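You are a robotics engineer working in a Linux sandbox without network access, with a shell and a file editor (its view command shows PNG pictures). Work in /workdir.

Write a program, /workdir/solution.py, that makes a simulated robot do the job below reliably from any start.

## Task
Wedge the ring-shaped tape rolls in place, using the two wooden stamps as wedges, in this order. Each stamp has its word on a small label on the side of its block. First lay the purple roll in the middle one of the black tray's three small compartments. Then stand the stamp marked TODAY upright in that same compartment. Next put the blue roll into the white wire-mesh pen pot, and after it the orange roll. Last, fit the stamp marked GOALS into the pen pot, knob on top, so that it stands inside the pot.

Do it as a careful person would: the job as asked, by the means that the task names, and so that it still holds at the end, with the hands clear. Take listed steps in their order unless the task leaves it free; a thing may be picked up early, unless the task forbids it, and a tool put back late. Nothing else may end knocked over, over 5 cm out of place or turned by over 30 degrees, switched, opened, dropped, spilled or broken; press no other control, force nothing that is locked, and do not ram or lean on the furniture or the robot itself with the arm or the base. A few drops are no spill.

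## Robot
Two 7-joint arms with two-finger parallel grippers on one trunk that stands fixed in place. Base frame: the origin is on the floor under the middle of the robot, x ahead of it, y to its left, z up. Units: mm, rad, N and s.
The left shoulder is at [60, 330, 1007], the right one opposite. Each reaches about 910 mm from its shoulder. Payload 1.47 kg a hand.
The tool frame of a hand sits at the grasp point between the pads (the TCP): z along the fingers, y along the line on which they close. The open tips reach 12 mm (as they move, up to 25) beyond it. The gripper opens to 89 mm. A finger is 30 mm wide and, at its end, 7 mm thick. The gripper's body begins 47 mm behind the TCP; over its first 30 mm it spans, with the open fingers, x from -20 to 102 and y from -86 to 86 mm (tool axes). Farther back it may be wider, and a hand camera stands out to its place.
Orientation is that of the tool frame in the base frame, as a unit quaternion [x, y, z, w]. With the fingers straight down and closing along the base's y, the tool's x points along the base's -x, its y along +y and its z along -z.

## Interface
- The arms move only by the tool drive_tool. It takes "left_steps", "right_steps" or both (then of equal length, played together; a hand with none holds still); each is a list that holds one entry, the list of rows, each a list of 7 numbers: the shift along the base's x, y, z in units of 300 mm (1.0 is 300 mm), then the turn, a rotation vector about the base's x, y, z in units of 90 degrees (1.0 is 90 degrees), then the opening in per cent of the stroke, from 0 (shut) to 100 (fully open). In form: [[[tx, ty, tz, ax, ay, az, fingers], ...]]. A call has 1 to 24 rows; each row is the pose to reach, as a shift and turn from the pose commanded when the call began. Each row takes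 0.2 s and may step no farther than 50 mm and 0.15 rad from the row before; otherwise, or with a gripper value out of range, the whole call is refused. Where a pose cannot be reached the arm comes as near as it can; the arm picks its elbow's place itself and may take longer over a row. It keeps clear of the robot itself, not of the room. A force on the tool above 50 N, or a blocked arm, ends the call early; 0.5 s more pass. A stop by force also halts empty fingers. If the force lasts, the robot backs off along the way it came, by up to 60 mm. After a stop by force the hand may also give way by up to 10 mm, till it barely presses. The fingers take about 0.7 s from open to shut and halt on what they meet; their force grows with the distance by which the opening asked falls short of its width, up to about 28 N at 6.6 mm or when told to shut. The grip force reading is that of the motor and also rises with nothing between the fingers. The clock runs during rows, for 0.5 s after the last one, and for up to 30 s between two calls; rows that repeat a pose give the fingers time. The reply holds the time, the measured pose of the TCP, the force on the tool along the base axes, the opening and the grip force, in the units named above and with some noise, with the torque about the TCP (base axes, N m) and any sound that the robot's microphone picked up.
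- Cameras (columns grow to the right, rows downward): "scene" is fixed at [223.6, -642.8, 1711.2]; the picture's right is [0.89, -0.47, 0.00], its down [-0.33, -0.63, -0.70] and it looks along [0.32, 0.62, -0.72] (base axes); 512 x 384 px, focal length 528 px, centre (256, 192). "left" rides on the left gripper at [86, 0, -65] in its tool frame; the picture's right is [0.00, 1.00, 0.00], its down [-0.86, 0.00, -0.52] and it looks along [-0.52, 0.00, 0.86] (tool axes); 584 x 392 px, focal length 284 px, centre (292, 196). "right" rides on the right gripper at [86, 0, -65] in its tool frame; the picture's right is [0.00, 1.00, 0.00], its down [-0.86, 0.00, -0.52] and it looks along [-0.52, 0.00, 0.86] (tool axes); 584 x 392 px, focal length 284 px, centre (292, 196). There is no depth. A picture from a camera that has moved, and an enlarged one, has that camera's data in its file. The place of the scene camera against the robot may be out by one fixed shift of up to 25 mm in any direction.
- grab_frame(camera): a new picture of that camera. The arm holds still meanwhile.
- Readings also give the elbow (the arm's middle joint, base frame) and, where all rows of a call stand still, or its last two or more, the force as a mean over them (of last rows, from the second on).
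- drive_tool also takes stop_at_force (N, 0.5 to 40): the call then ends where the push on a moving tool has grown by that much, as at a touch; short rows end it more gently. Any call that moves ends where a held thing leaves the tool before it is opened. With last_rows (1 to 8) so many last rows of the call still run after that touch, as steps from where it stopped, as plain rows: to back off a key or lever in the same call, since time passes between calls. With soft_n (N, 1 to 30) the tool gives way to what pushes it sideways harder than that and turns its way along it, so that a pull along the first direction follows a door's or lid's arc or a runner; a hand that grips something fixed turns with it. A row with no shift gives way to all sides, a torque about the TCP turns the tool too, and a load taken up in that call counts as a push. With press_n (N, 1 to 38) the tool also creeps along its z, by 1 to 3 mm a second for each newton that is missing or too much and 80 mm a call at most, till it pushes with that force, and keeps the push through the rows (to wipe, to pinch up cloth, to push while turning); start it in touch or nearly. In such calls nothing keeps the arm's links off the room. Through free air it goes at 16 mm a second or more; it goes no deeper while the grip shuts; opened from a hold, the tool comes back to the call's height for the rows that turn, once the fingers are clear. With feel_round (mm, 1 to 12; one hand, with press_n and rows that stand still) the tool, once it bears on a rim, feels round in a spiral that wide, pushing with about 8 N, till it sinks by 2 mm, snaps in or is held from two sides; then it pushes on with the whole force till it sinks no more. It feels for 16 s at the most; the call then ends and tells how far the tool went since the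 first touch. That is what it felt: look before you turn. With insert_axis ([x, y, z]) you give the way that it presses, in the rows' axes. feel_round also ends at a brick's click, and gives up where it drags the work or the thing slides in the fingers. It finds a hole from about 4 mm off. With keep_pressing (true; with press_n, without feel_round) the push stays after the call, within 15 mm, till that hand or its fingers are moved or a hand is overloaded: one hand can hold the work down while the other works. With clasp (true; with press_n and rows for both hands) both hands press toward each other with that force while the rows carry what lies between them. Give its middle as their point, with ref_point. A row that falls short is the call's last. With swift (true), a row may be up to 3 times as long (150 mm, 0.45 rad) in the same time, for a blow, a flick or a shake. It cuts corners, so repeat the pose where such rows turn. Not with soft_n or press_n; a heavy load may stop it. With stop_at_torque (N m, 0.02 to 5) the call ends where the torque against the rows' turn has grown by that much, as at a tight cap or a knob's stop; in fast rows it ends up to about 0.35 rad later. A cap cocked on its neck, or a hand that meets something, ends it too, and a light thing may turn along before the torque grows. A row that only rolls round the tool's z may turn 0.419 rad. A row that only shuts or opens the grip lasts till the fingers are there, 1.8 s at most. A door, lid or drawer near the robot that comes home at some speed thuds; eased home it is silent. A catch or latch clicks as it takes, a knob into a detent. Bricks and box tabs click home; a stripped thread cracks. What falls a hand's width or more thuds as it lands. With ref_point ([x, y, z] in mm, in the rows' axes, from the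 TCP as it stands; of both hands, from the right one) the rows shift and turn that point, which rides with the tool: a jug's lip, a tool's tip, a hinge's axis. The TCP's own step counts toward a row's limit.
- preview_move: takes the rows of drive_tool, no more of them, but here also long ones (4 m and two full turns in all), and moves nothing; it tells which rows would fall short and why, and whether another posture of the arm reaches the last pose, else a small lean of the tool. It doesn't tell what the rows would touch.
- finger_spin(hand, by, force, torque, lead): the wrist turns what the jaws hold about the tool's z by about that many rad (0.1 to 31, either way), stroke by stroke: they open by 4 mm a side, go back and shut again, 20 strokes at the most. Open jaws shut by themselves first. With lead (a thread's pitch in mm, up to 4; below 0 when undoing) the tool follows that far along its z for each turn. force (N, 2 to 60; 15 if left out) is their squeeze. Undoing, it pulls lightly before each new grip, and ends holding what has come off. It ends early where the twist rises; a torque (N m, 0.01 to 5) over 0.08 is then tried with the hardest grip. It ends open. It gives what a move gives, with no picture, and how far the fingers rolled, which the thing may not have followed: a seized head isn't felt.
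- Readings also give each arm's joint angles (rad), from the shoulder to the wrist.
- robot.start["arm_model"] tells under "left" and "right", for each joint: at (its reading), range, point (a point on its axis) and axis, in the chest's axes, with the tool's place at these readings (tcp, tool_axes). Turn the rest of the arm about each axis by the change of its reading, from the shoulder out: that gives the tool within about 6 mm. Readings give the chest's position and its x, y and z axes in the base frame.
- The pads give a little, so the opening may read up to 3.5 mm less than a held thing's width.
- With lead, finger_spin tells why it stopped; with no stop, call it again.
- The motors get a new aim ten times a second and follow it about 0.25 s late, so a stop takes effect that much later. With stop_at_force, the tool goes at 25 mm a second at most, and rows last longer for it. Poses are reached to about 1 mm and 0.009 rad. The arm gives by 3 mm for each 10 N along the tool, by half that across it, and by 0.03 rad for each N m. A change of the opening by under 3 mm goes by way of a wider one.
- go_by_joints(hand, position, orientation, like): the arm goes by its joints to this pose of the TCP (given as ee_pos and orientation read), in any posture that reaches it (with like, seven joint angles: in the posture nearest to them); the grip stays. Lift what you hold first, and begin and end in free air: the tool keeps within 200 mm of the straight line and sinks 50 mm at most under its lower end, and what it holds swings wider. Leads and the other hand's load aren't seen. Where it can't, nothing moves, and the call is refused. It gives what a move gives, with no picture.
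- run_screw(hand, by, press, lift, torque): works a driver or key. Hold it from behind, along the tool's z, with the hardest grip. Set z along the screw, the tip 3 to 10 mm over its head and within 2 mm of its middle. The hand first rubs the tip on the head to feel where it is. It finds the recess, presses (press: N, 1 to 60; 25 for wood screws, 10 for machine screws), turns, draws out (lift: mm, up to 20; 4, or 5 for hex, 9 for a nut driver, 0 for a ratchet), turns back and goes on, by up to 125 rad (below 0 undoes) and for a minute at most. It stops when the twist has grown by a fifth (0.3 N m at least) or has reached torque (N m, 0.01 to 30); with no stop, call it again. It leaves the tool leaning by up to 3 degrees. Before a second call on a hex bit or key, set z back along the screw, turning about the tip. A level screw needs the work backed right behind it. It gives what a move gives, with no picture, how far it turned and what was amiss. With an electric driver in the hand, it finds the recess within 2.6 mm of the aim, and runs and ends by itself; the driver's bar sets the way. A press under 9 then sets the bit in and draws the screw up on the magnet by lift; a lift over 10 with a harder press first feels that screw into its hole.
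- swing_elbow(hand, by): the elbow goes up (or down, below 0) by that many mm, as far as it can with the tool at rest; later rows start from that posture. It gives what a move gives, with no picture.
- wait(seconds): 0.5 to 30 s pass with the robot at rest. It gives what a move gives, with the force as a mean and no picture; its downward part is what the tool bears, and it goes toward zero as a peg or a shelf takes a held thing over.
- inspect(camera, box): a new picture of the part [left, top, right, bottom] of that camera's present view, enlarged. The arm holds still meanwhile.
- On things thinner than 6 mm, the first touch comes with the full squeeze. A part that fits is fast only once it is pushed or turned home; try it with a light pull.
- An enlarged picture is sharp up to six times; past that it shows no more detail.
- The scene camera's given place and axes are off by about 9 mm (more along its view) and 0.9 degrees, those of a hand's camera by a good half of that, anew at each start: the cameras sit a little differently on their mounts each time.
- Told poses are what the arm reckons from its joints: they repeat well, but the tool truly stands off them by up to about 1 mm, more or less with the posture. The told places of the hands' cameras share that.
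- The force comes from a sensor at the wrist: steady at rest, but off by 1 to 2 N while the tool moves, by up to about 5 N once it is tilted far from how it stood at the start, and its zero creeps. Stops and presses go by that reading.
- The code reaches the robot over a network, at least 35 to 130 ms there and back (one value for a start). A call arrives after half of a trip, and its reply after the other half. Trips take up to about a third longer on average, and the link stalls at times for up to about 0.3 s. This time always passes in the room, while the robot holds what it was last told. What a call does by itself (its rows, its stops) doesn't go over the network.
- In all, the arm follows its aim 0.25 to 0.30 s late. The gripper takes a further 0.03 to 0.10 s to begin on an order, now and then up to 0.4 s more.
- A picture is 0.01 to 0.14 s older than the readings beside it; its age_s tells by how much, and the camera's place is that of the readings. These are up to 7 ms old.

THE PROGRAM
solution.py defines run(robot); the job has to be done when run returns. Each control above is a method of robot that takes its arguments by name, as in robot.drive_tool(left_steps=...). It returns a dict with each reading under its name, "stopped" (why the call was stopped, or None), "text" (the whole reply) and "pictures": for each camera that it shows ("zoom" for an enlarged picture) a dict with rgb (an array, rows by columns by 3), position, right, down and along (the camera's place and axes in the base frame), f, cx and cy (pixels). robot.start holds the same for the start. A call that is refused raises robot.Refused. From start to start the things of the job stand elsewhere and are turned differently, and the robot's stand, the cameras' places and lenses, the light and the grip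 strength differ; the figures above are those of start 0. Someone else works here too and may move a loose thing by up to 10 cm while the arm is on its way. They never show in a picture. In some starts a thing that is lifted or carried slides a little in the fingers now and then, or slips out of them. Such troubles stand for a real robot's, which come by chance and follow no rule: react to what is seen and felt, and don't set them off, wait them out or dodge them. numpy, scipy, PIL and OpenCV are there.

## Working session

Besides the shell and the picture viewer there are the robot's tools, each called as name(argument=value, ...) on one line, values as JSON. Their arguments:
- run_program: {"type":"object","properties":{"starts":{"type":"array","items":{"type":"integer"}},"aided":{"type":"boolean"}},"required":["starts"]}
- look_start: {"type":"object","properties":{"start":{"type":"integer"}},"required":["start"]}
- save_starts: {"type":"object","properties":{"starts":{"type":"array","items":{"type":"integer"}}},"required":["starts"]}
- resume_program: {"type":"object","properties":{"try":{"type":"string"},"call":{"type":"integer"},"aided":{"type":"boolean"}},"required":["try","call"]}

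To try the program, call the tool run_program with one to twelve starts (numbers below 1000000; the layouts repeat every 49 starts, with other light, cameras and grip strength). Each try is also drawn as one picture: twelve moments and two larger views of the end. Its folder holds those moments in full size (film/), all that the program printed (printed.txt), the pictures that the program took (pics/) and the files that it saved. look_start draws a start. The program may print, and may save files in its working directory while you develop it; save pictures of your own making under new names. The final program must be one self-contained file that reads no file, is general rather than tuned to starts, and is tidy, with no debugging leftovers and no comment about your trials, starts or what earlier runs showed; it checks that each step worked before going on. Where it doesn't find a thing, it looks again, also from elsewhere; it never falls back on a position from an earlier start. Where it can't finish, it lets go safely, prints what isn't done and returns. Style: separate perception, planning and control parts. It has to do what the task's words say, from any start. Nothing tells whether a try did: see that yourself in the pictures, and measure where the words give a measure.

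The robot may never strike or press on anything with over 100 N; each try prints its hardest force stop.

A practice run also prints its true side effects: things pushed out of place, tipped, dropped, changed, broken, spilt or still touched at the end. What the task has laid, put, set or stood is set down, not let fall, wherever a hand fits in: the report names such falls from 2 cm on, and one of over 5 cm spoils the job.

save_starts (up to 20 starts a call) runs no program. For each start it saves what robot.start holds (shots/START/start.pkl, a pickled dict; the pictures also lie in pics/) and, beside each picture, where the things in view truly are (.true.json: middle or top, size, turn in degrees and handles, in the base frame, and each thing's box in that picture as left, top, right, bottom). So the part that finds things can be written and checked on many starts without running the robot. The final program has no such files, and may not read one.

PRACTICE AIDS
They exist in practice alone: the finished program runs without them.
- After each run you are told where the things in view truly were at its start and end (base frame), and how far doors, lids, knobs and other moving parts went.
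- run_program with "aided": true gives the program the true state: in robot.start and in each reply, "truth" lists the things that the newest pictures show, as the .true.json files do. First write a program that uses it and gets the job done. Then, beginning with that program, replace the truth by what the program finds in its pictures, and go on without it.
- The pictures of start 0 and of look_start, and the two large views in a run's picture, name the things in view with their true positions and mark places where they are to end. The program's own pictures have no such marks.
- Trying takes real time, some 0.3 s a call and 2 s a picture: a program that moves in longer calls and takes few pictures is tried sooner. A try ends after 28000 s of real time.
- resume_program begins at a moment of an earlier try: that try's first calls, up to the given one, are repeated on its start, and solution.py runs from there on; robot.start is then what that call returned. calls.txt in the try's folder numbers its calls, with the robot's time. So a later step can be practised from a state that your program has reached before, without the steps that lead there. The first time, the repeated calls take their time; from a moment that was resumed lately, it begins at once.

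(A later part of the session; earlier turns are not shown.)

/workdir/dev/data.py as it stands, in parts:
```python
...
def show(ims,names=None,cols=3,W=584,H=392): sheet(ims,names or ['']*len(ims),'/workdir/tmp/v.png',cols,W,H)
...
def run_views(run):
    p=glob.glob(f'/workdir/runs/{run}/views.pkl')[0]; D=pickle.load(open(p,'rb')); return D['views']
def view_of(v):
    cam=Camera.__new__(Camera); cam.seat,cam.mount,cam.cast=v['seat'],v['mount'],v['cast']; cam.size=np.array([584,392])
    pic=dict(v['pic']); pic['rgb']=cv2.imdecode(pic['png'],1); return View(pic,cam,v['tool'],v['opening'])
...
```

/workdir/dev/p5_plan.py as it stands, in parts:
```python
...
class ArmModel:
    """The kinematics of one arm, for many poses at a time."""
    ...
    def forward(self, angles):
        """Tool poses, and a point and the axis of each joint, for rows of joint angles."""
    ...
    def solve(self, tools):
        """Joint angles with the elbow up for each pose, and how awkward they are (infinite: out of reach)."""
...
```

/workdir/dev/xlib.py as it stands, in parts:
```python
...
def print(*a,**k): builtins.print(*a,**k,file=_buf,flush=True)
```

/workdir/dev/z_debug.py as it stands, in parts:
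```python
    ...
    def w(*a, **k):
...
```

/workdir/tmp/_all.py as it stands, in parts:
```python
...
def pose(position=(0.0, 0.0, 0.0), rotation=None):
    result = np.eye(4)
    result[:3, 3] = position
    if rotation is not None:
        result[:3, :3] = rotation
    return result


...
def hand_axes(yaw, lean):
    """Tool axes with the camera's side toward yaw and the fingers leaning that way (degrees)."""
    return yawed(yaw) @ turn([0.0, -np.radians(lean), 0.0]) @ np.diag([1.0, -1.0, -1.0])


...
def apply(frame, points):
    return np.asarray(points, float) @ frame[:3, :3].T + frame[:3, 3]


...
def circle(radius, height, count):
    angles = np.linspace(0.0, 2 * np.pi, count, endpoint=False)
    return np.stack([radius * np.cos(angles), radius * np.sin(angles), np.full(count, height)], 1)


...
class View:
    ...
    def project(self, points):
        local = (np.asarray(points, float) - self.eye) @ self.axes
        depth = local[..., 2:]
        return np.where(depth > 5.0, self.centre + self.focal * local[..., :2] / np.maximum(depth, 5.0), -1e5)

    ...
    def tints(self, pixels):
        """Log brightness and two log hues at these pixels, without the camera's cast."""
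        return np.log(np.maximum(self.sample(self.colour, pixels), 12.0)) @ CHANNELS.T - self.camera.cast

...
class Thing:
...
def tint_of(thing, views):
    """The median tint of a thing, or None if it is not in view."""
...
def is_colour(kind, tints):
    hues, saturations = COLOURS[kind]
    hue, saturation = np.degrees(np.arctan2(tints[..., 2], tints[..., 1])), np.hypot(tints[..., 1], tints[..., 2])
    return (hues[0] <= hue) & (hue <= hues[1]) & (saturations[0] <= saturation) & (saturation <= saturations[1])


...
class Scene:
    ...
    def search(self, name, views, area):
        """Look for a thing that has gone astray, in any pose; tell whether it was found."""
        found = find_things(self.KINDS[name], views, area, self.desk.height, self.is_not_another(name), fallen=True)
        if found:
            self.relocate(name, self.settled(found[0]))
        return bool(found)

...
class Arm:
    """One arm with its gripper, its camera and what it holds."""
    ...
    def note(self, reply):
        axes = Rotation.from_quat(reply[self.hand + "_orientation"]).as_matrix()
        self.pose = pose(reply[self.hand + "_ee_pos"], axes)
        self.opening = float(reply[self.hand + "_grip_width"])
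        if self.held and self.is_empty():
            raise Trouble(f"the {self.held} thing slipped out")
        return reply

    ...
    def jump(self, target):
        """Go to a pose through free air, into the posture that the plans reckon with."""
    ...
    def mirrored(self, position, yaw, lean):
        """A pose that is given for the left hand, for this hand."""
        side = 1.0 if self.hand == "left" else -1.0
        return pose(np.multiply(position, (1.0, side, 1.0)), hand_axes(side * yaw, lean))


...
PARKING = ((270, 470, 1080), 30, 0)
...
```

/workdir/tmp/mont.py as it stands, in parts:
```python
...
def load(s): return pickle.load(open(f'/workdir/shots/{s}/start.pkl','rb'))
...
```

```bash
cd /workdir && for s in 11 14; do echo == $s; grep -v "VIEW" runs/013_start$s/log.txt | cut -c1-170 | grep -B5 -A7 "slipped" | grep -v "fit_held\|go_by" ; done; grep -h "fit_held" runs/01[0-3]*/log.txt | grep -v "d\[ *-\?0\. *-\?0\. *-\?0\. " | sed 's/.*fit_held \([a-z]*\).* s0/\1 s0/' | cut -c1-100
```

```text
== 11
 107.1 c58      . drive r 2  [672.2 -488.7 816.7 y-68 l-0 r0] w 30.4 F [-0.3, 0.0, 0.1]  
 108.5 c59      . drive r 4  [671.9 -488.0 861.4 y-68 l-0 r0] w 30.4 F [0.1, -0.3, -1.0]  
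 108.5 c60    > line_up right StampInCell
 111.6 c61      . drive r 19  [658.9 -311.8 885.8 y-36 l-0 r-0] w 0.0 F [0.0, 1.4, -0.4] STOP stopped in row 12 (right hand): the held thing left the tool; the commanded 
 111.6 c61      !! Trouble the TODAY thing slipped out
 111.6 c61    > recover TODAY ([ 671.7 -487.5  855.4])
 117.7 c62      . drive r 21  [549.2 -315.3 925.4 y1 l50 r-0] w 60.4 F [-0.2, -1.3, -4.0]  
 121.9 c64      . drive r 7  [620.6 -277.5 958.6 y2 l20 r-0] w 60.4 F [-0.5, -0.8, -1.3]  
 121.9 c65      = search TODAY (V,V) ([ 488.5 -481.5],[ 828.5 -141.5]) -> True [671.5 -395.8 750.0 y11.6 t0.0] ERR [ 0.5 -0.8 -0. ] yaw -0.4 cpu 1.3
 121.9 c65    > read_stamps 
 127.3 c66      . drive r 15  [620.8 -282.2 909.8 y85 l-10 r-0] w 60.4 F [-0.1, -0.5, 0.4]  
 127.3 c67      = track TODAY (V) -> True [671.3 -397.8 750.0 y11.6 t0.0] s0.80 ERR [ 0.3 -2.8 -0. ] yaw -0.4 
--
 314.8 c163     > line_up left OnDesk
 317.4 c164       . drive l 9  [601.0 142.7 854.2 y-15 l52 r-0] w 30.8 F [-1.2, -1.2, -0.2]  
 319.9 c166       . drive l 17  [604.9 140.7 856.4 y28 l50 r-0] w 30.8 F [-2.2, -1.9, -0.5]  ['left hand out of reach, approached as far as the arm can: row 9 (row 9: joi
 321.7 c167       . drive l 5  [604.7 141.9 1018.6 y28 l51 r-0] w 0.0 F [-2.8, -2.2, 0.5] STOP stopped in row 5 (left hand): the held thing left the tool; the commanded p
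 321.7 c167       !! Trouble the GOALS thing slipped out
 321.7 c167   > recover GOALS ([607.2 141.1 835.6])
 325.9 c168     . drive l 16  [518.1 147.1 877.0 y-19 l50 r0] w 60.0 F [-1.0, -0.7, 0.2]  
 331.1 c170     . drive l 20  [606.1 253.0 941.3 y-19 l20 r-0] w 60.0 F [-0.7, -0.3, 0.2]  
 331.1 c171     = search GOALS (V,V) ([439.9 -25.2],[779.9 314.8]) -> True [610.5 144.6 750.0 y3.6 t0.0] ERR [-0.5 -0.4 -0. ] yaw 0.6 
 331.1 c171   = plan_transfer S (left,right) GOALS StampInPot -> T(11.8 left [614.5 152.7 828.0 y-116 l52 r0] StampInPot)  cpu 10.3
 331.1 c171   > take left GOALS [614.5 152.7 828.0 y-116 l52 r0]
 344.1 c172     . drive l 16  [611.2 223.1 920.8 y-49 l30 r0] w 46.0 F [0.4, 0.2, 0.3]  ['left hand out of reach, approached as far as the arm can: row 5 (row 5: joint 7 
== 14
 177.8 c94      . drive l 2  [471.4 430.3 775.5 y-15 l0 r0] w 42.0 F [-0.1, -0.2, 0.1]  
 179.1 c95      . drive l 4  [472.1 430.1 821.2 y-15 l-0 r-0] w 42.0 F [-0.6, -0.4, -0.3]  
 179.1 c96    > line_up left RollInPot
 183.2 c97      . drive l 20  [628.5 296.2 919.8 y-15 l0 r0] w 0.0 F [0.1, -1.0, -1.5] STOP stopped in row 16 (left hand): the held thing left the tool; the commanded pos
 183.2 c97      !! Trouble the orange thing slipped out
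 183.2 c97    > recover orange ([472.4 430.1 800.5])
 185.7 c98      . drive l 8  [552.8 299.3 945.2 y-3 l35 r-0] w 60.3 F [0.0, -0.7, -0.2]  
 187.4 c100     . drive l 4  [590.9 335.2 957.2 y-3 l20 r-0] w 60.3 F [-0.2, -0.6, -0.2]  
 187.4 c101     = search orange (V,V) ([458.8 126. ],[798.8 466. ]) -> True [560.8 369.9 749.8 y0.1 t0.0] ERR [-1.2 -0.1 -0.2] 
 187.4 c101   = plan_transfer S (left,right) orange RollInPot -> T(3.9 left [560.8 369.9 776.0 y0 l0 r0] RollInPot)  
 187.4 c101   > take left orange [560.8 369.9 776.0 y0 l0 r0]
 190.3 c102     . drive l 5  [560.0 370.1 820.4 y0 l0 r0] w 57.3 F [0.2, -0.4, 0.0]  
stamp s0.77 d[-3.3 -0.1 -3.3  0.4  4.  -0.2] ERR [ 0.3  0.2 -0.4] yaw 0.0 
stamp s0.78 d[-1.6  0.  -1.7 -0.3  3.1  0.6] ERR [ 0.  -0.3  0.1] yaw -0.7 
stamp s0.79 d[-2.5 -0.   3.3 -0.1 -0.2 -0.2] ERR [ 0.3 -1.2 -0.3] yaw 0.6 
stamp s0.54 d[ 3.6  0.1  5.9 -0.6 -2.7 -0.2] ERR [ 3.5  0.3 21.4] yaw -1.0 
stamp s0.76 d[ 0.  -0.1  0.2  0.6  0.   0.3] ERR [-1.   0.3 -0.7] yaw 0.1 
stamp s0.77 d[ 0.5  0.   1.9  0.1 -0.4 -0.2] ERR [-0.1  1.1 -3.2] yaw 0.5 
purple s0.87 d[0.1 0.1 1.8 0.  0.  0. ] ERR [-0.3  0.4 -1.2] 
stamp s0.76 d[-0.6 -0.   0.7 -0.4 -1.3  0.7] ERR [-0.3  0.8 -1.6] yaw -1.6 
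stamp s0.82 d[-0.4  0.  -1.9  0.3  1.6 -0.5] ERR [0.  0.5 0.4] yaw -0.2 
stamp s0.79 d[-2.5  0.  -2.5  0.1  1.8 -0.3] ERR [-2.6  0.8 -2.4] yaw -0.4 
orange s0.73 d[-0.7 -0.1 -1.9 -0.   0.  -0.1] ERR [ 1.3 -0.2  1.2] 
stamp s0.80 d[-0.  -0.  -2.1 -0.2 -0.9  0.1] ERR [ 1.2 -0.7 -0.6] yaw -0.2 
stamp s0.81 d[-3.1 -0.  -1.4 -0.5  2.2 -0.1] ERR [ 0.  -0.3 -2.2] yaw -1.4 
orange s0.80 d[-0.4 -0.1 -2.1 -0.1 -0.2 -0. ] ERR [-1.1 -0.5 -1.1] 
stamp s0.75 d[-3.8 -0.1 -4.9 -0.4  3.4  0.3] ERR [-0.8 -0.1  0.4] yaw -0.6 
stamp s0.70 d[ 0.1 -0.1  1.9  0.4 -1.5  0.2] ERR [-0.7 -0.2 -0.9] yaw 0.3 
stamp s0.62 d[-0.8  0.3  6.5 -1.1 -0.1  0.3] ERR [-1.1 -0.3 -0.8] yaw 0.0 cpu 1.1
blue s0.78 d[-1.2 -0.   0.4 -0.1  0.2  0. ] ERR [-0.7  1.2 -0.9] 
stamp s0.78 d[-0.5 -0.2  0.8  0.3 -0.7  0.2] ERR [-1.5  0.6 -1.9] yaw -0.7 
blue s0.84 d[-1.2  0.  -0.2  0.   0.1  0. ] ERR [-1.1  0.3 -1.7] 
purple s0.89 d[-2.5  0.1  2.2 -0.1 -2.5 -0. ] ERR [ 0.2  0.6 -0.2] 
stamp s0.73 d[-2.5  0.1 -3.8 -2.1  0.6  0.3] ERR [-1.9  0.3 -0.6] yaw -1.0 
stamp s0.78 d[-0.6  0.1 -0.2  0.3 -0.1  0. ] ERR [-0.8 -0.2 -1.4] yaw 0.2 
stamp s0.80 d[-1.   0.1 -2.3 -0.3  2.3  0.6] ERR [ 0.3  0.  -0.8] yaw -0.8 
```

```bash
cd /workdir && sed -n 90,100p runs/013_start5/calls.txt | cut -c1-300; ls runs/013_start5; grep -h "out of reach" runs/01[0-3]*/log.txt | cut -c1-330 | awk '{$1="";$2="";print}' | head -40
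```

```text
90 182.3 s grab_frame
91 185.5 s drive_tool
92 187.2 s drive_tool
93 189.1 s drive_tool
94 189.1 s grab_frame
95 193.5 s drive_tool
96 194.5 s drive_tool
97 195.7 s drive_tool
98 196.5 s drive_tool
99 197.4 s drive_tool
100 198.2 s drive_tool
calls.txt
film
film.png
log.txt
pics
printed.txt
solution.py
views.pkl
  . drive l 23 [782.4 91.0 972.6 y-19 l52 r-0] w 30.8 F [-1.0, -0.9, -0.1] ['left hand out of reach, approached as far as the arm can: row 17 (row 17: joint 1 at its end (1 is at the shoulder); short by 19.0 mm and 0.017 rad)']
  . drive l 2 [781.5 92.0 978.0 y-19 l52 r0] w 30.8 F [-1.3, -0.8, -0.2] ['left hand out of reach, approached as far as the arm can: row 1 (row 1: joint 1 at its end (1 is at the shoulder); short by 24.0 mm and 0.0 rad)']
  . drive l 6 [782.2 92.5 977.4 y-19 l52 r-0] w 30.8 F [-1.0, -0.6, -0.4] ['left hand out of reach, approached as far as the arm can: row 1 (row 1: joint 1 at its end (1 is at the shoulder); short by 25.0 mm and 0.017 rad)']
  . drive l 2 [782.6 92.9 980.9 y-19 l52 r-0] w 30.8 F [-1.1, -0.7, -0.5] ['left hand out of reach, approached as far as the arm can: row 1 (row 1: joint 1 at its end (1 is at the shoulder); short by 22.0 mm and 0.0 rad)']
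  . drive l 6 [782.5 92.9 980.6 y-19 l52 r-0] w 30.8 F [-1.4, -0.7, -0.2] ['left hand out of reach, approached as far as the arm can: row 1 (row 1: joint 1 at its end (1 is at the shoulder); short by 25.0 mm and 0.017 rad)']
  . drive l 2 [781.7 93.6 985.2 y-19 l52 r-0] w 30.8 F [-1.0, -1.0, -0.6] ['left hand out of reach, approached as far as the arm can: row 1 (row 1: joint 1 at its end (1 is at the shoulder); short by 20.0 mm and 0.0 rad)']
  . drive l 17 [604.9 140.7 856.4 y28 l50 r-0] w 30.8 F [-2.2, -1.9, -0.5] ['left hand out of reach, approached as far as the arm can: row 9 (row 9: joint 1, 6 at its end (1 is at the shoulder); short by 3.0 mm and 0.14 rad)']
  . drive l 16 [611.2 223.1 920.8 y-49 l30 r0] w 46.0 F [0.4, 0.2, 0.3] ['left hand out of reach, approached as far as the arm can: row 5 (row 5: joint 7 at its end (1 is at the shoulder); short by 3.0 mm and 0.052 rad)']
  . drive l 3 [610.6 222.8 938.4 y-49 l30 r0] w 46.0 F [-0.2, 0.1, 0.1] ['left hand out of reach, approached as far as the arm can: row 1 (row 1: joint 7 at its end (1 is at the shoulder); short by 18.0 mm and 0.0 rad)']
  !! Hopeless the GOALS thing or its place is out of reach
  . drive l 23 [728.3 224.9 923.2 y-5 l28 r-0] w 41.5 F [0.9, -0.5, -0.1] ['left hand out of reach, approached as far as the arm can: row 17 (row 17: the arm is stretched; short by 16.0 mm and 0.017 rad)']
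  . drive l 3 [726.8 225.0 926.6 y-5 l28 r0] w 41.5 F [1.1, -0.5, -0.2] ['left hand out of reach, approached as far as the arm can: row 1 (row 1: the arm is stretched; short by 31.0 mm and 0.0 rad)']
  . drive l 8 [726.5 223.5 926.7 y-5 l28 r-0] w 41.5 F [0.8, -0.4, 0.1] ['left hand out of reach, approached as far as the arm can: row 1 (row 1: the arm is stretched; short by 27.0 mm and 0.017 rad)']
  . drive l 3 [725.5 223.4 934.6 y-6 l28 r0] w 41.5 F [1.0, -0.9, 0.2] ['left hand out of reach, approached as far as the arm can: row 1 (row 1: the arm is stretched; short by 26.0 mm and 0.0 rad)']
  . drive l 8 [725.8 221.4 933.9 y-5 l28 r-0] w 41.5 F [1.0, -0.6, 0.0] ['left hand out of reach, approached as far as the arm can: row 1 (row 1: the arm is stretched; short by 27.0 mm and 0.017 rad)']
  . drive l 3 [725.2 222.3 937.1 y-5 l28 r-0] w 41.5 F [1.0, -0.7, 0.2] ['left hand out of reach, approached as far as the arm can: row 1 (row 1: the arm is stretched; short by 29.0 mm and 0.0 rad)']
  !! Hopeless the GOALS thing or its place is out of reach
```

```bash
cd /workdir && cat > solution.py <<'E'
import numpy as np
def run(robot):
    s = robot.start
    for h in ('left','right'):
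        print(h, s[h+'_ee_pos'], s[h+'_orientation'], s[h+'_joint angles'], s[h+'_elbow'])
    print([k for k in s])
    r = robot.preview_move(left_steps=[[[0.06,0,0,0,0,0,0]]])
    print(r['text'])
    r = robot.swing_elbow(hand='left', by=200)
    print(r['text'])
    r = robot.preview_move(left_steps=[[[0.06,0,0,0,0,0,0]]])
    print(r['text'])
E
```

```text
(no output)
```

resume_program(try="013_start5", call=95, aided=true)

```text
start 5: the program ran to its end; ended at 195 s after 3 calls; force stops 0; side effects: washi orange is still touched; picture: runs/014_start5/film.png
truly, at the start (base frame, mm): washi tape roll middle [732.0, -378.0, 760.0], turned -16.0 degrees; tray top [629.0, -113.0, 754.0], turned 76.0 degrees; rubber stamp middle [412.0, -460.0, 789.0], turned -74.0 degrees; washi tape roll middle [442.0, 231.0, 757.0], turned -91.0 degrees; pen pot middle [808.0, 61.0, 799.0], turned 116.0 degrees; washi tape roll middle [496.0, 436.0, 755.0], turned -58.0 degrees; rubber stamp middle [440.0, -354.0, 789.0], turned 105.0 degrees; pen pot top [808.0, 61.0, 754.0], turned 116.0 degrees; drawer tray middle [558.0, -95.0, 767.0], turned 76.0 degrees
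truly, at the end (base frame, mm): washi tape roll middle [622.0, -136.0, 764.0], turned -1.0 degrees; tray top [628.0, -113.0, 754.0], turned 76.0 degrees; rubber stamp middle [632.0, -101.0, 793.0], turned -14.0 degrees; washi tape roll middle [806.0, 63.0, 761.0], turned -99.0 degrees; pen pot middle [808.0, 61.0, 799.0], turned 116.0 degrees; washi tape roll middle [732.0, 223.0, 899.0], turned -79.0 degrees; rubber stamp middle [440.0, -354.0, 789.0], turned 105.0 degrees; pen pot top [808.0, 61.0, 754.0], turned 116.0 degrees; eraser middle [705.0, 250.0, 756.0], turned -102.0 degrees; chipboard card middle [800.0, 230.0, 751.0], turned -86.0 degrees; index card middle [648.0, 360.0, 750.0], its own corners [[611.0, 412.0, 750.0], [611.0, 307.0, 750.0], [685.0, 307.0, 750.0], [685.0, 412.0, 750.0]], 100% lying open; sketch pad middle [760.0, 390.0, 754.0], turned -90.0 degrees; ink pad middle [960.0, 315.0, 758.0], turned -90.0 degrees; art brush middle [945.0, 445.0, 755.0], turned 0.0 degrees; drawer tray middle [557.0, -95.0, 767.0], turned 76.0 degrees; ink pad middle [1130.0, 315.0, 758.0], turned -90.0 degrees
truly, parts that move: pink sticker book cover turns from 0 (shut) to 180 (open) degrees: -0 at the start, -0 to -0 on the way, -0 at the end; zip pull turns from 0 (shut) to 25 (open) degrees: -5.5 at the start, -5.5 to -5.5 on the way, -5.5 at the end; grey notebook cover turns from 0 (shut) to 180 (open) degrees: -0 at the start, -0 to -0 on the way, -0 at the end; lobster clasp turns from 0 (shut) to 110 (open) degrees: -1.4 at the start, -1.4 to -1.4 on the way, -1.4 at the end; white memo book cover turns from 0 (shut) to 180 (open) degrees: -0 at the start, -0 to -0 on the way, -0 at the end; yellow notebook cover turns from 0 (shut) to 180 (open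) degrees: 0 at the start, 0 to 0 on the way, 0 at the end; black journal cover turns from 0 (shut) to 180 (open) degrees: 1 at the start, 1 to 1 on the way, 1 at the end; flowered planner strap turns from 0 (shut) to 90 (open) degrees: -0 at the start, -0 to -0 on the way, -0 at the end
left [728.3, 225.1, 923.2] [0.969, -0.045, 0.242, 0.011] [0.309, 1.222, -1.107, 0.401, -2.054, -1.237, 2.988] [344.0, 288.9, 1085.0]
right [269.9, -469.8, 1078.9] [0.966, -0.258, -0.001, -0.002] [-0.606, -0.771, 0.009, 2.356, 0.01, 1.56, -0.077] [-77.0, -234.9, 1254.1]
['stopped', 'text', 'time_s', 'left_ee_pos', 'left_orientation', 'left_wrist_force', 'left_torque', 'left_grip_width', 'left_grip_force', 'left_joint angles', 'left_elbow', 'left hand out of reach, approached as far as the arm can', 'right_ee_pos', 'right_orientation', 'right_wrist_force', 'right_torque', 'right_grip_width', 'right_grip_force', 'right_joint angles', 'right_elbow', "left joints allow a turn about the tool's z of", 'chest position', 'chest axes', 'truth', 'pictures', 'arm_model']
left hand would fall short: row 1 (row 1: the arm is stretched; short by 17.0 mm and 0.0 rad; another posture of the arm reaches the last pose)
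time_s: 194.4
left_ee_pos: [728.2, 224.8, 923.6]
left_orientation: [0.969, -0.046, 0.242, 0.01]
left_wrist_force: [1.0, -0.4, 0.0]
left_torque: [0.06, 0.14, 0.02]
left_grip_width: 41.5
left_grip_force: 27.9
left_joint angles: [0.33, 1.21, -1.108, 0.449, -2.054, -1.227, 2.965]
left_elbow: [342.0, 282.9, 1089.1]
left hand out of reach, approached as far as the arm can: row 1
right_ee_pos: [269.8, -469.8, 1078.9]
right_orientation: [0.966, -0.258, -0.001, -0.002]
right_wrist_force: [0.0, 0.0, 0.2]
right_torque: [-0.01, 0.0, -0.01]
right_grip_width: 88.7
right_grip_force: 0.0
right_joint angles: [-0.606, -0.771, 0.009, 2.356, 0.009, 1.56, -0.077]
right_elbow: [-77.0, -234.9, 1254.1]
chest position: [0.0, -0.0, 1006.9]
chest axes: [[1.0, 0.0, 0.0], [0.0, 1.0, 0.0], [0.0, 0.0, 1.0]]
left hand would fall short: row 1 (row 1: the arm is stretched; short by 17.0 mm and 0.0 rad; another posture of the arm reaches the last pose)
```

resume_program(try="013_start11", call=155, aided=true)

```text
start 11: the program ran to its end; ended at 312 s after 3 calls; force stops 0; side effects: stamp is still touched; picture: runs/015_start11/film.png
truly, at the start (base frame, mm): washi tape roll middle [667.0, -345.0, 760.0], turned 130.0 degrees; tray top [582.0, -150.0, 754.0], turned -35.0 degrees; rubber stamp middle [672.0, -488.0, 789.0], turned -8.0 degrees; washi tape roll middle [492.0, 227.0, 757.0], turned -92.0 degrees; pen pot middle [913.0, 101.0, 799.0], turned 177.0 degrees; washi tape roll middle [487.0, 473.0, 755.0], turned -134.0 degrees; rubber stamp middle [497.0, -516.0, 789.0], turned -80.0 degrees; pen pot top [913.0, 101.0, 754.0], turned 177.0 degrees; drawer tray middle [624.0, -90.0, 767.0], turned -35.0 degrees
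truly, at the end (base frame, mm): washi tape roll middle [563.0, -137.0, 764.0], turned 156.0 degrees; tray top [582.0, -149.0, 754.0], turned -35.0 degrees; rubber stamp middle [592.0, -157.0, 793.0], turned 55.0 degrees; washi tape roll middle [913.0, 103.0, 761.0], turned -95.0 degrees; pen pot middle [913.0, 101.0, 799.0], turned 177.0 degrees; washi tape roll middle [911.0, 103.0, 774.0], turned -161.0 degrees; rubber stamp middle [789.0, 89.0, 935.0], turned -49.0 degrees; pen pot top [913.0, 101.0, 754.0], turned 177.0 degrees; eraser middle [805.0, 250.0, 756.0], turned -102.0 degrees; chipboard card middle [900.0, 230.0, 751.0], turned -86.0 degrees; drawer tray middle [624.0, -90.0, 767.0], turned -35.0 degrees; index card middle [748.0, 360.0, 750.0], its own corners [[711.0, 412.0, 750.0], [711.0, 307.0, 750.0], [785.0, 307.0, 750.0], [785.0, 412.0, 750.0]], 100% lying open; sketch pad middle [860.0, 390.0, 754.0], turned -90.0 degrees; ink pad middle [1060.0, 315.0, 758.0], turned -90.0 degrees; yellow notebook cover middle [928.0, -299.0, 807.0], turned to 0.0 degrees (shut 0.0, open 180.0)
truly, parts that move: yellow notebook cover turns from 0 (shut) to 180 (open) degrees: 0 at the start, 0 to 0 on the way, 0 at the end; pink sticker book cover turns from 0 (shut) to 180 (open) degrees: -0 at the start, -0 to -0 on the way, -0 at the end
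left [782.4, 90.8, 972.7] [0.887, -0.152, 0.43, 0.072] [3.063, -1.241, -1.635, 0.902, 1.391, -0.944, -2.52] [340.9, 299.1, 1099.0]
right [270.3, -470.1, 1080.2] [0.966, -0.257, 0.0, 0.001] [-0.613, -0.773, 0.016, 2.356, 0.009, 1.559, -0.08] [-76.1, -232.9, 1253.1]
['stopped', 'text', 'time_s', 'left_ee_pos', 'left_orientation', 'left_wrist_force', 'left_torque', 'left_grip_width', 'left_grip_force', 'left_joint angles', 'left_elbow', 'left hand out of reach, approached as far as the arm can', 'right_ee_pos', 'right_orientation', 'right_wrist_force', 'right_torque', 'right_grip_width', 'right_grip_force', 'right_joint angles', 'right_elbow', "left joints allow a turn about the tool's z of", 'chest position', 'chest axes', 'truth', 'pictures', 'arm_model']
left hand would fall short: row 1 (row 1: joint 1 at its end (1 is at the shoulder); short by 17.0 mm and 0.0 rad; another posture of the arm reaches the last pose)
time_s: 311.7
left_ee_pos: [782.2, 91.2, 973.3]
left_orientation: [0.887, -0.152, 0.43, 0.072]
left_wrist_force: [-1.1, -1.1, -0.3]
left_torque: [0.11, -0.07, 0.16]
left_grip_width: 30.8
left_grip_force: 27.4
left_joint angles: [3.063, -1.239, -1.637, 0.904, 1.391, -0.944, -2.519]
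left_elbow: [341.1, 300.1, 1099.1]
left hand out of reach, approached as far as the arm can: row 1
right_ee_pos: [270.2, -470.1, 1080.2]
right_orientation: [0.966, -0.257, 0.0, 0.001]
right_wrist_force: [0.6, -0.4, 0.0]
right_torque: [0.07, 0.08, 0.0]
right_grip_width: 88.8
right_grip_force: 0.2
right_joint angles: [-0.613, -0.773, 0.016, 2.356, 0.009, 1.559, -0.08]
right_elbow: [-76.1, -232.9, 1253.1]
chest position: [-0.1, 0.0, 1007.0]
chest axes: [[1.0, 0.0, 0.0], [0.0, 1.0, 0.0], [0.0, 0.0, 1.0]]
left hand would fall short: row 1 (row 1: joint 1 at its end (1 is at the shoulder); short by 17.0 mm and 0.0 rad; another posture of the arm reaches the last pose)
```

```bash
cd /workdir && cat > tmp/w1.py <<'E'
import sys; sys.path.insert(0,'/workdir/dev')
from data import *
ims=[];names=[]
for s in (2,4,5,6,7,8,10,11,12,13,14,15):
    V=run_views(f'013_start{s}'); last=V[-1]; v=dict(V[0]); 
    cam=[w for w in V if w['hand']==v['hand']][-1]; v['mount'],v['cast']=cam['mount'],cam['cast']
    view=view_of(v); t=view.tints(np.dstack(np.meshgrid(*map(np.arange,view.size))))
    D=pickle.load(open(f'runs/013_start{s}/views.pkl','rb'))['desk']; h=D['hues']
    im=np.clip(view.colour-12,0,255).astype(np.uint8)
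    m=is_colour('stamp',t); im2=im.copy(); im2[m]=(0,255,0)
    im2[is_colour('purple',t)]=(255,0,255); im2[is_colour('blue',t)]=(0,0,255)
    ims.append(im2); names.append(f'{s} desk hue {np.degrees(np.arctan2(h[1],h[0])):.0f} sat {np.hypot(*h):.2f}')
show(ims,names,4,438,294)
E
python3 tmp/w1.py; cat tmp/u4.py | head -30
```

```text
import sys; sys.path.insert(0,'/workdir/dev')
from data import *
from collections import defaultdict
R=defaultdict(list)
for d in sorted(sum((glob.glob(f'/workdir/runs/{a}*') for a in sys.argv[1:]),[])):
    V=run_views(d[14:])
    for i,v in enumerate(V[12:]):
        w=view_of(v)
        if w.focal>500: continue
        if v['held']:
            for s in Thing(kind_of(v['held']),v['tool']@v['load']).solids(): w.hide(s)
        for n,p in v['things'].items():
            th=Thing(kind_of(n),p)
            if n==v['held'] or not w.sees(th.middle[None])[0] and n not in('pot',): continue
            t=tint_of(th,[w])
            if t is None or edge_support(th.shape,p,[w])<0.55: continue
            R[th.kind].append((np.degrees(np.arctan2(t[2],t[1])),np.hypot(*t[1:]),t[0]))
for k,a in R.items():
    a=np.array(a); print(k,len(a)); print('  hue',np.percentile(a[:,0],[0,2,10,50,90,98,100]),'sat',np.percentile(a[:,1],[0,2,10,50,90,98,100]))
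```

View /workdir/tmp/v.png

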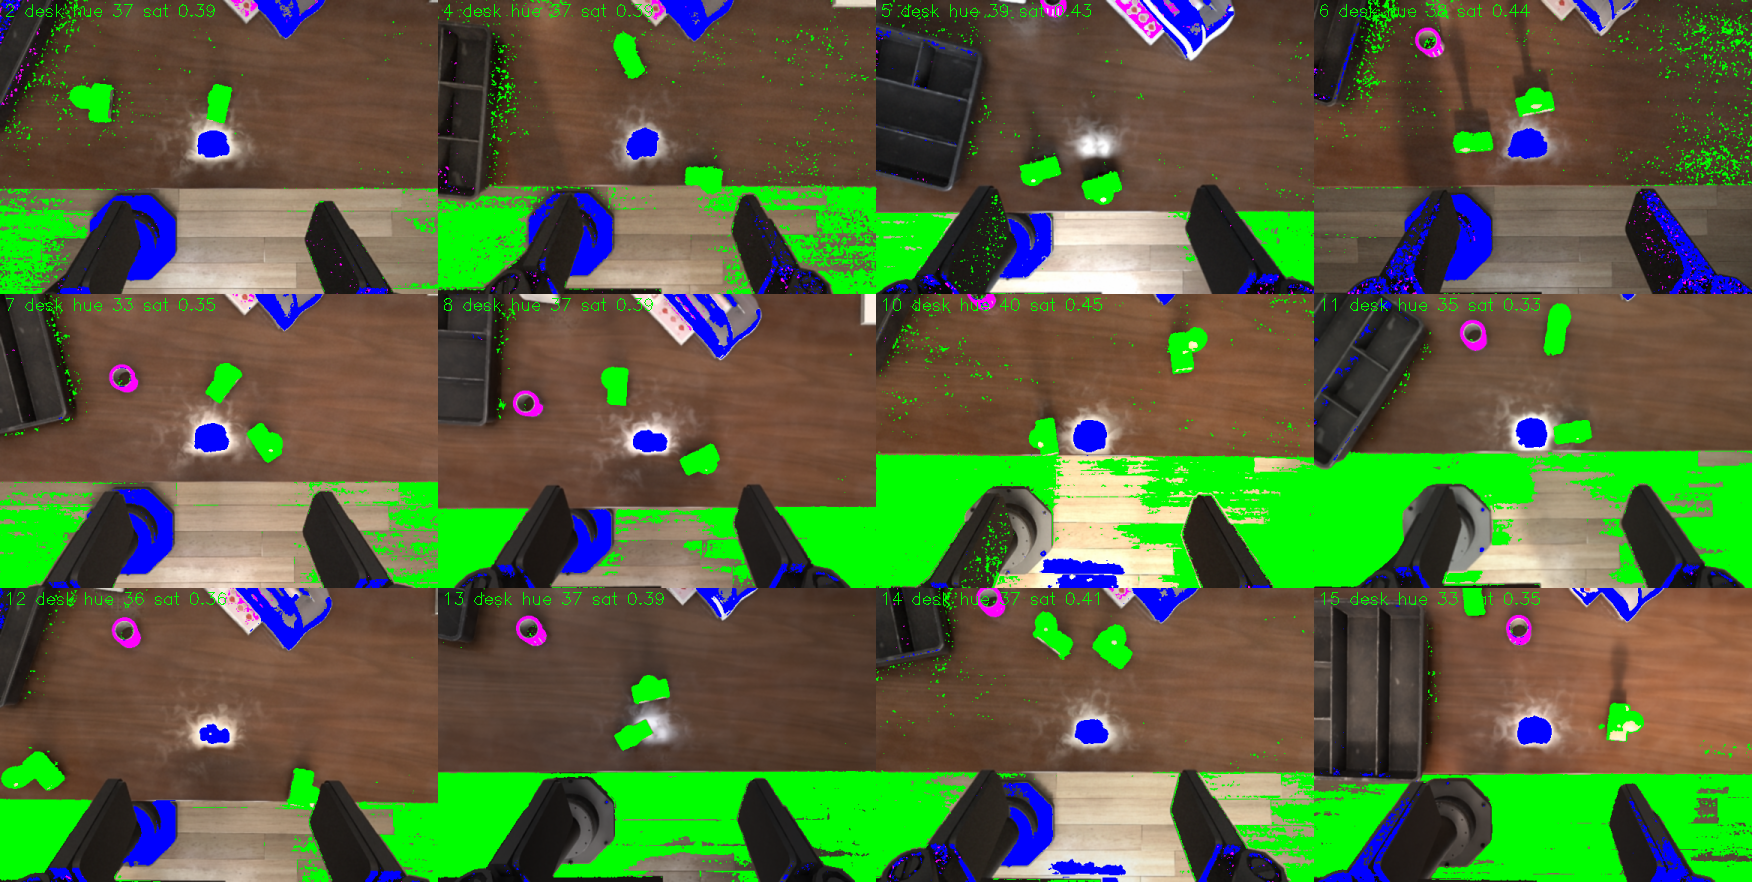

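```bash
cd /workdir && python3 tmp/u4.py 013; cat > tmp/w2.py <<'E'
import sys; sys.path.insert(0,'/workdir/dev')
from data import *
ims=[];names=[]
for s in (2,4,5,6,7,8,10,11,12,13,14,15):
    V=run_views(f'013_start{s}'); v=dict(V[6]); T=V[12]['things']
    cam=[w for w in V if w['hand']==v['hand']][-1]; v['mount'],v['cast']=cam['mount'],cam['cast']
    view=view_of(v); t=view.tints(np.dstack(np.meshgrid(*map(np.arange,view.size))))
    D=pickle.load(open(f'runs/013_start{s}/views.pkl','rb'))['desk']; h=D['hues']
    im=np.clip(view.colour-12,0,255).astype(np.uint8)
    o=Thing('orange',T['orange']); to=tint_of(o,[view]); 
    p=view.project(apply(o.pose,circle(40,0,30))); td=np.median(view.tints(p),0)
    c=view.project(o.middle).astype(int); x=int(np.clip(c[0]-60,0,584-120)); y=int(np.clip(c[1]-45,0,392-90))
    ims.append(cv2.resize(im[y:y+90,x:x+120],None,fx=3,fy=3,interpolation=cv2.INTER_CUBIC)); names.append(f'{s}')
    f=lambda t:'b%.2f h%.0f s%.2f'%(t[0],np.degrees(np.arctan2(t[2],t[1])),np.hypot(*t[1:]))
    print(s,'orange',f(to) if to is not None else None,'desk',f(td))
show(ims,names,4,360,270)
E
python3 tmp/w2.py
```

```text
purple 28
  hue [-76.06 -73.58 -70.78 -68.11 -65.53 -59.61 -56.34] sat [0.24 0.25 0.27 0.29 0.3  0.32 0.33]
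tray 48
  hue [-153.77 -149.84 -142.67  -50.09   64.09  162.61  166.27] sat [0.   0.   0.   0.01 0.04 0.04 0.05]
stamp 88
  hue [50.92 51.59 53.64 56.1  58.96 61.19 62.89] sat [0.39 0.41 0.44 0.49 0.54 0.56 0.58]
blue 30
  hue [-129.83 -129.83 -128.52 -127.33 -126.12  -52.     49.85] sat [0.16 0.17 0.19 0.25 0.28 0.4  0.56]
orange 42
  hue [35.38 36.59 41.21 45.98 47.95 50.69 52.74] sat [0.27 0.33 0.43 0.55 0.61 0.65 0.67]
pot 66
  hue [-178.62 -172.75 -158.75 -146.41  104.46  175.91  177.87] sat [0.01 0.01 0.02 0.04 0.06 0.09 0.14]
2 orange b5.00 h44 s0.42 desk b4.52 h44 s0.16
4 orange b4.72 h44 s0.52 desk b4.11 h34 s0.35
5 orange b4.76 h44 s0.46 desk b3.97 h37 s0.42
6 orange b4.77 h45 s0.55 desk b4.09 h39 s0.44
7 orange b5.14 h47 s0.45 desk b4.44 h30 s0.32
8 orange b4.95 h46 s0.49 desk b4.26 h34 s0.40
10 orange b5.00 h46 s0.48 desk b4.35 h33 s0.31
11 orange b4.90 h46 s0.48 desk b4.57 h44 s0.27
12 orange b5.20 h46 s0.45 desk b4.55 h29 s0.30
13 orange b4.86 h45 s0.54 desk b4.23 h32 s0.35
14 orange b5.01 h44 s0.43 desk b4.25 h36 s0.42
15 orange b5.06 h46 s0.41 desk b4.47 h31 s0.26
```

View /workdir/tmp/v.png

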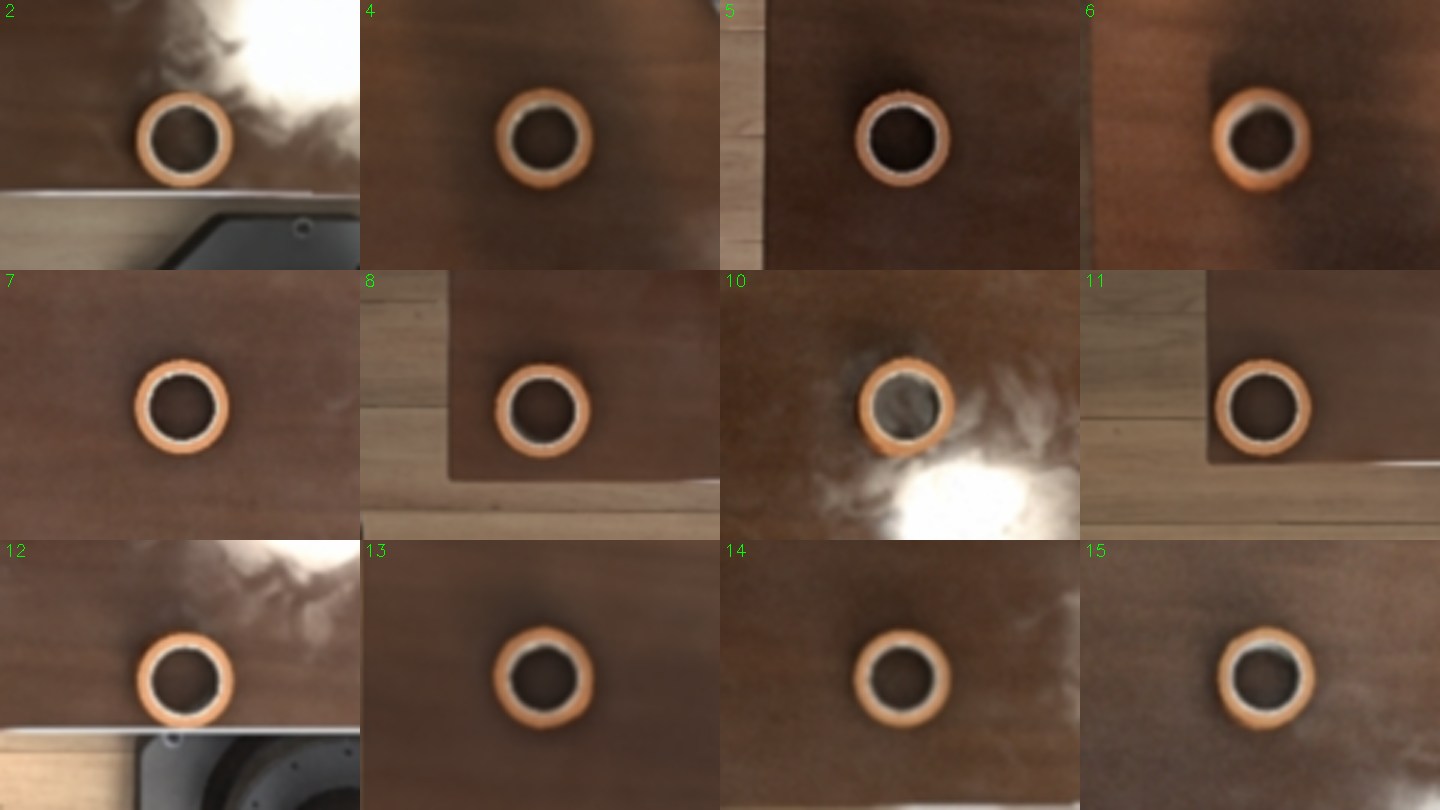

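```bash
cd /workdir && cat dev/p[0-9]*.py > solution.py && cat >> solution.py <<'E'
def run(robot):
    np.set_printoptions(precision=2, suppress=True, linewidth=200)
    robot.start['pictures'] = robot.grab_frame(camera='left')['pictures']
    a = Arm(robot, 'left'); a.order = 0.0
    def st(tag):
        r = robot.wait(seconds=0.5); q = np.array(r['left_joint angles']); a.note(r)
        print(tag, a.pose[:3, 3], q, a.model.solve(a.pose[None])[0][0]); return q
    q = st('begin')
    print(a.jump(a.mirrored(*PARKING))); q = st('park')
    if q[5] < 0:
        q2 = q.copy(); q2[5] = 0
        T = np.vstack([a.model.forward(q2[None])[0][0], [0, 0, 0, 1]]); print(T)
        try:
            robot.go_by_joints(hand='left', position=T[:3, 3].tolist(), orientation=Rotation.from_matrix(T[:3, :3]).as_quat().tolist(), like=q2.tolist())
        except robot.Refused as e: print(e)
        st('straight')
        print(a.jump(a.mirrored(*PARKING))); q = st('park')
E
python3 - <<'E'
import sys,re; sys.path.insert(0,'/workdir/dev')
from data import *
for s,hi in ((5,96),(11,156)):
    st=pickle.load(open(f'shots/{s}/start.pkl','rb')); M=ArmModel(st,'left')
    for l in open(f'runs/013_start{s}/log.txt'):
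        m=re.search(r'c(\d+) +\. (\w+) l .*?\[(\S+) (\S+) (\S+) y(\S+) l(\S+) r',l)
        if m and hi-24<int(m.group(1))<hi:
            x,y,z,yaw,le=map(float,m.groups()[2:]); q,e=M.solve(pose((x,y,z),hand_axes(yaw,le))[None]); print(s,m.group(1),x,y,z,yaw,le,q[0],e)
E
```

```text
5 73 438.6 231.3 824.9 -15.0 28.0 [ 0.18 -0.11  0.    2.9  -0.25 -0.15  0.18] [0.04]
5 75 437.9 232.7 779.3 -15.0 28.0 [ 0.24  0.12  0.    2.9  -0.03 -0.36  0.01] [0.]
5 76 438.1 232.4 779.6 -15.0 28.0 [ 0.24  0.12  0.    2.89 -0.03 -0.36  0.01] [0.]
5 77 438.4 231.9 823.8 -15.0 28.0 [ 0.19 -0.1   0.    2.9  -0.23 -0.15  0.16] [0.04]
5 79 804.3 63.5 911.2 -15.0 28.0 [ 0.35  0.89  0.    1.06 -0.07  0.7   0.13] [0.09]
5 80 804.8 63.5 896.0 -15.0 28.0 [ 0.35  0.91  0.    1.07 -0.07  0.67  0.13] [0.07]
5 82 805.4 61.9 890.9 -15.0 28.0 [ 0.35  0.92  0.    1.07 -0.07  0.67  0.14] [0.08]
5 83 805.5 62.9 887.1 -15.0 28.0 [ 0.35  0.92  0.    1.07 -0.07  0.66  0.13] [0.06]
5 84 805.3 61.8 881.2 -15.0 28.0 [ 0.35  0.93  0.    1.08 -0.07  0.65  0.14] [0.06]
5 85 805.1 62.5 881.4 -15.0 28.0 [ 0.35  0.93  0.    1.08 -0.07  0.64  0.14] [0.05]
5 86 804.8 62.6 931.4 -15.0 28.0 [ 0.35  0.88  0.    1.02 -0.06  0.75  0.13] [0.19]
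5 87 748.9 72.5 917.3 -20.0 35.0 [ 0.36  0.61  0.    1.6  -0.02  0.32  0.02] [0.]
5 89 492.5 435.5 823.6 15.0 28.0 [-0.42  0.07  0.    2.64 -0.94 -0.09  0.8 ] [0.63]
5 91 491.7 434.2 779.3 15.0 28.0 [-0.21  0.22  0.    2.71  0.09 -0.28 -0.04] [0.01]
5 92 491.4 434.6 779.3 15.0 28.0 [-0.21  0.22  0.    2.72  0.09 -0.28 -0.04] [0.01]
5 93 492.5 435.5 824.5 15.0 28.0 [-0.41  0.06  0.    2.65 -0.89 -0.09  0.75] [0.57]
5 95 728.3 224.9 923.2 -5.0 28.0 [ 0.16  0.44  0.    1.77 -0.08  0.44  0.14] [0.]
11 148 487.1 239.4 920.9 -16.0 40.0 [ 0.38 -0.28  0.    2.78  0.85 -0.08 -0.78] [0.53]
11 149 503.2 114.6 873.5 -30.0 52.0 [ 0.37  0.19  0.    2.74 -0.19 -0.7   0.05] [0.02]
11 151 502.1 114.6 827.7 -30.0 52.0 [ 0.38  0.39  0.    2.71 -0.15 -0.86  0.01] [0.01]
11 152 502.1 114.6 827.8 -30.0 52.0 [ 0.38  0.39  0.    2.71 -0.15 -0.86  0.01] [0.01]
11 153 502.7 115.6 873.2 -30.0 52.0 [ 0.37  0.19  0.    2.75 -0.19 -0.71  0.05] [0.03]
11 155 782.4 91.0 972.6 -19.0 52.0 [ 0.34  0.59  0.    1.67  0.15 -0.02 -0.15] [0.02]
```

resume_program(try="013_start5", call=95, aided=true)

```text
start 5: the program ran to its end; ended at 205 s after 8 calls; force stops 0; side effects: washi orange is still touched; picture: runs/016_start5/film.png
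truly, at the start (base frame, mm): washi tape roll middle [732.0, -378.0, 760.0], turned -16.0 degrees; tray top [629.0, -113.0, 754.0], turned 76.0 degrees; rubber stamp middle [412.0, -460.0, 789.0], turned -74.0 degrees; washi tape roll middle [442.0, 231.0, 757.0], turned -91.0 degrees; pen pot middle [808.0, 61.0, 799.0], turned 116.0 degrees; washi tape roll middle [496.0, 436.0, 755.0], turned -58.0 degrees; rubber stamp middle [440.0, -354.0, 789.0], turned 105.0 degrees; pen pot top [808.0, 61.0, 754.0], turned 116.0 degrees; drawer tray middle [558.0, -95.0, 767.0], turned 76.0 degrees
truly, at the end (base frame, mm): washi tape roll middle [622.0, -136.0, 764.0], turned -1.0 degrees; tray top [628.0, -113.0, 754.0], turned 76.0 degrees; rubber stamp middle [632.0, -101.0, 793.0], turned -14.0 degrees; washi tape roll middle [806.0, 63.0, 761.0], turned -99.0 degrees; pen pot middle [808.0, 61.0, 799.0], turned 116.0 degrees; washi tape roll middle [263.0, 466.0, 1056.0], turned -46.0 degrees; rubber stamp middle [440.0, -354.0, 789.0], turned 105.0 degrees; pen pot top [808.0, 61.0, 754.0], turned 116.0 degrees
begin [728.2 224.8 923.5] [ 0.33  1.21 -1.11  0.45 -2.05 -1.23  2.96] [ 0.16  0.44  0.    1.77 -0.08  0.44  0.13]
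False
park [728.2 224.7 923.5] [ 0.33  1.21 -1.11  0.45 -2.05 -1.23  2.96] [ 0.16  0.44  0.    1.77 -0.08  0.44  0.13]
[[  -0.13    0.09    0.99  934.6 ]
 [  -0.11   -0.99    0.07  254.28]
 [   0.99   -0.09    0.14 1134.78]
 [   0.      0.      0.      1.  ]]
straight [ 934.   254.5 1134.6] [ 0.34  1.21 -1.1   0.46 -2.09  0.    2.99] [ 0.09  0.97  0.    0.72 -2.59  0.3   2.49]
True
park [ 269.8  469.8 1079.9] [-0.57 -0.77 -0.01  2.36 -0.01  1.56 -0.06] [-0.59 -0.77  0.    2.35 -0.    1.56 -0.07]
```

resume_program(try="013_start11", call=155, aided=true)

```text
start 11: the program ran to its end; ended at 322 s after 8 calls; force stops 0; side effects: stamp is still touched; picture: runs/017_start11/film.png
truly, at the start (base frame, mm): washi tape roll middle [667.0, -345.0, 760.0], turned 130.0 degrees; tray top [582.0, -150.0, 754.0], turned -35.0 degrees; rubber stamp middle [672.0, -488.0, 789.0], turned -8.0 degrees; washi tape roll middle [492.0, 227.0, 757.0], turned -92.0 degrees; pen pot middle [913.0, 101.0, 799.0], turned 177.0 degrees; washi tape roll middle [487.0, 473.0, 755.0], turned -134.0 degrees; rubber stamp middle [497.0, -516.0, 789.0], turned -80.0 degrees; pen pot top [913.0, 101.0, 754.0], turned 177.0 degrees; drawer tray middle [624.0, -90.0, 767.0], turned -35.0 degrees
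truly, at the end (base frame, mm): washi tape roll middle [563.0, -137.0, 764.0], turned 156.0 degrees; tray top [582.0, -149.0, 754.0], turned -35.0 degrees; rubber stamp middle [592.0, -157.0, 793.0], turned 55.0 degrees; washi tape roll middle [913.0, 103.0, 761.0], turned -95.0 degrees; pen pot middle [913.0, 101.0, 799.0], turned 177.0 degrees; washi tape roll middle [911.0, 103.0, 774.0], turned -161.0 degrees; rubber stamp middle [249.0, 457.0, 1048.0], turned -13.0 degrees; pen pot top [913.0, 101.0, 754.0], turned 177.0 degrees
truly, parts that move: yellow notebook cover turns from 0 (shut) to 180 (open) degrees: 0 at the start, 0 to 0 on the way, 0 at the end
begin [782.3  91.1 972.5] [ 3.06 -1.24 -1.64  0.91  1.38 -0.95 -2.52] [ 0.34  0.59  0.    1.67  0.16 -0.02 -0.16]
False
park [782.3  91.1 972.5] [ 3.06 -1.24 -1.64  0.91  1.38 -0.95 -2.52] [ 0.34  0.59  0.    1.67  0.16 -0.02 -0.16]
[[   0.     -0.75    0.66  816.6 ]
 [   0.2    -0.65   -0.74  -65.26]
 [   0.98    0.14    0.15 1144.23]
 [   0.      0.      0.      1.  ]]
straight [ 816.5  -65.1 1143.9] [ 3.06 -1.27 -1.58  0.92  1.28 -0.03 -2.47] [ 0.42  0.81  0.    1.01  2.31  0.58 -2.2 ]
True
park [ 269.8  469.8 1079.9] [-0.56 -0.78 -0.01  2.36 -0.01  1.56 -0.05] [-0.59 -0.77  0.    2.36  0.    1.56 -0.06]
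```

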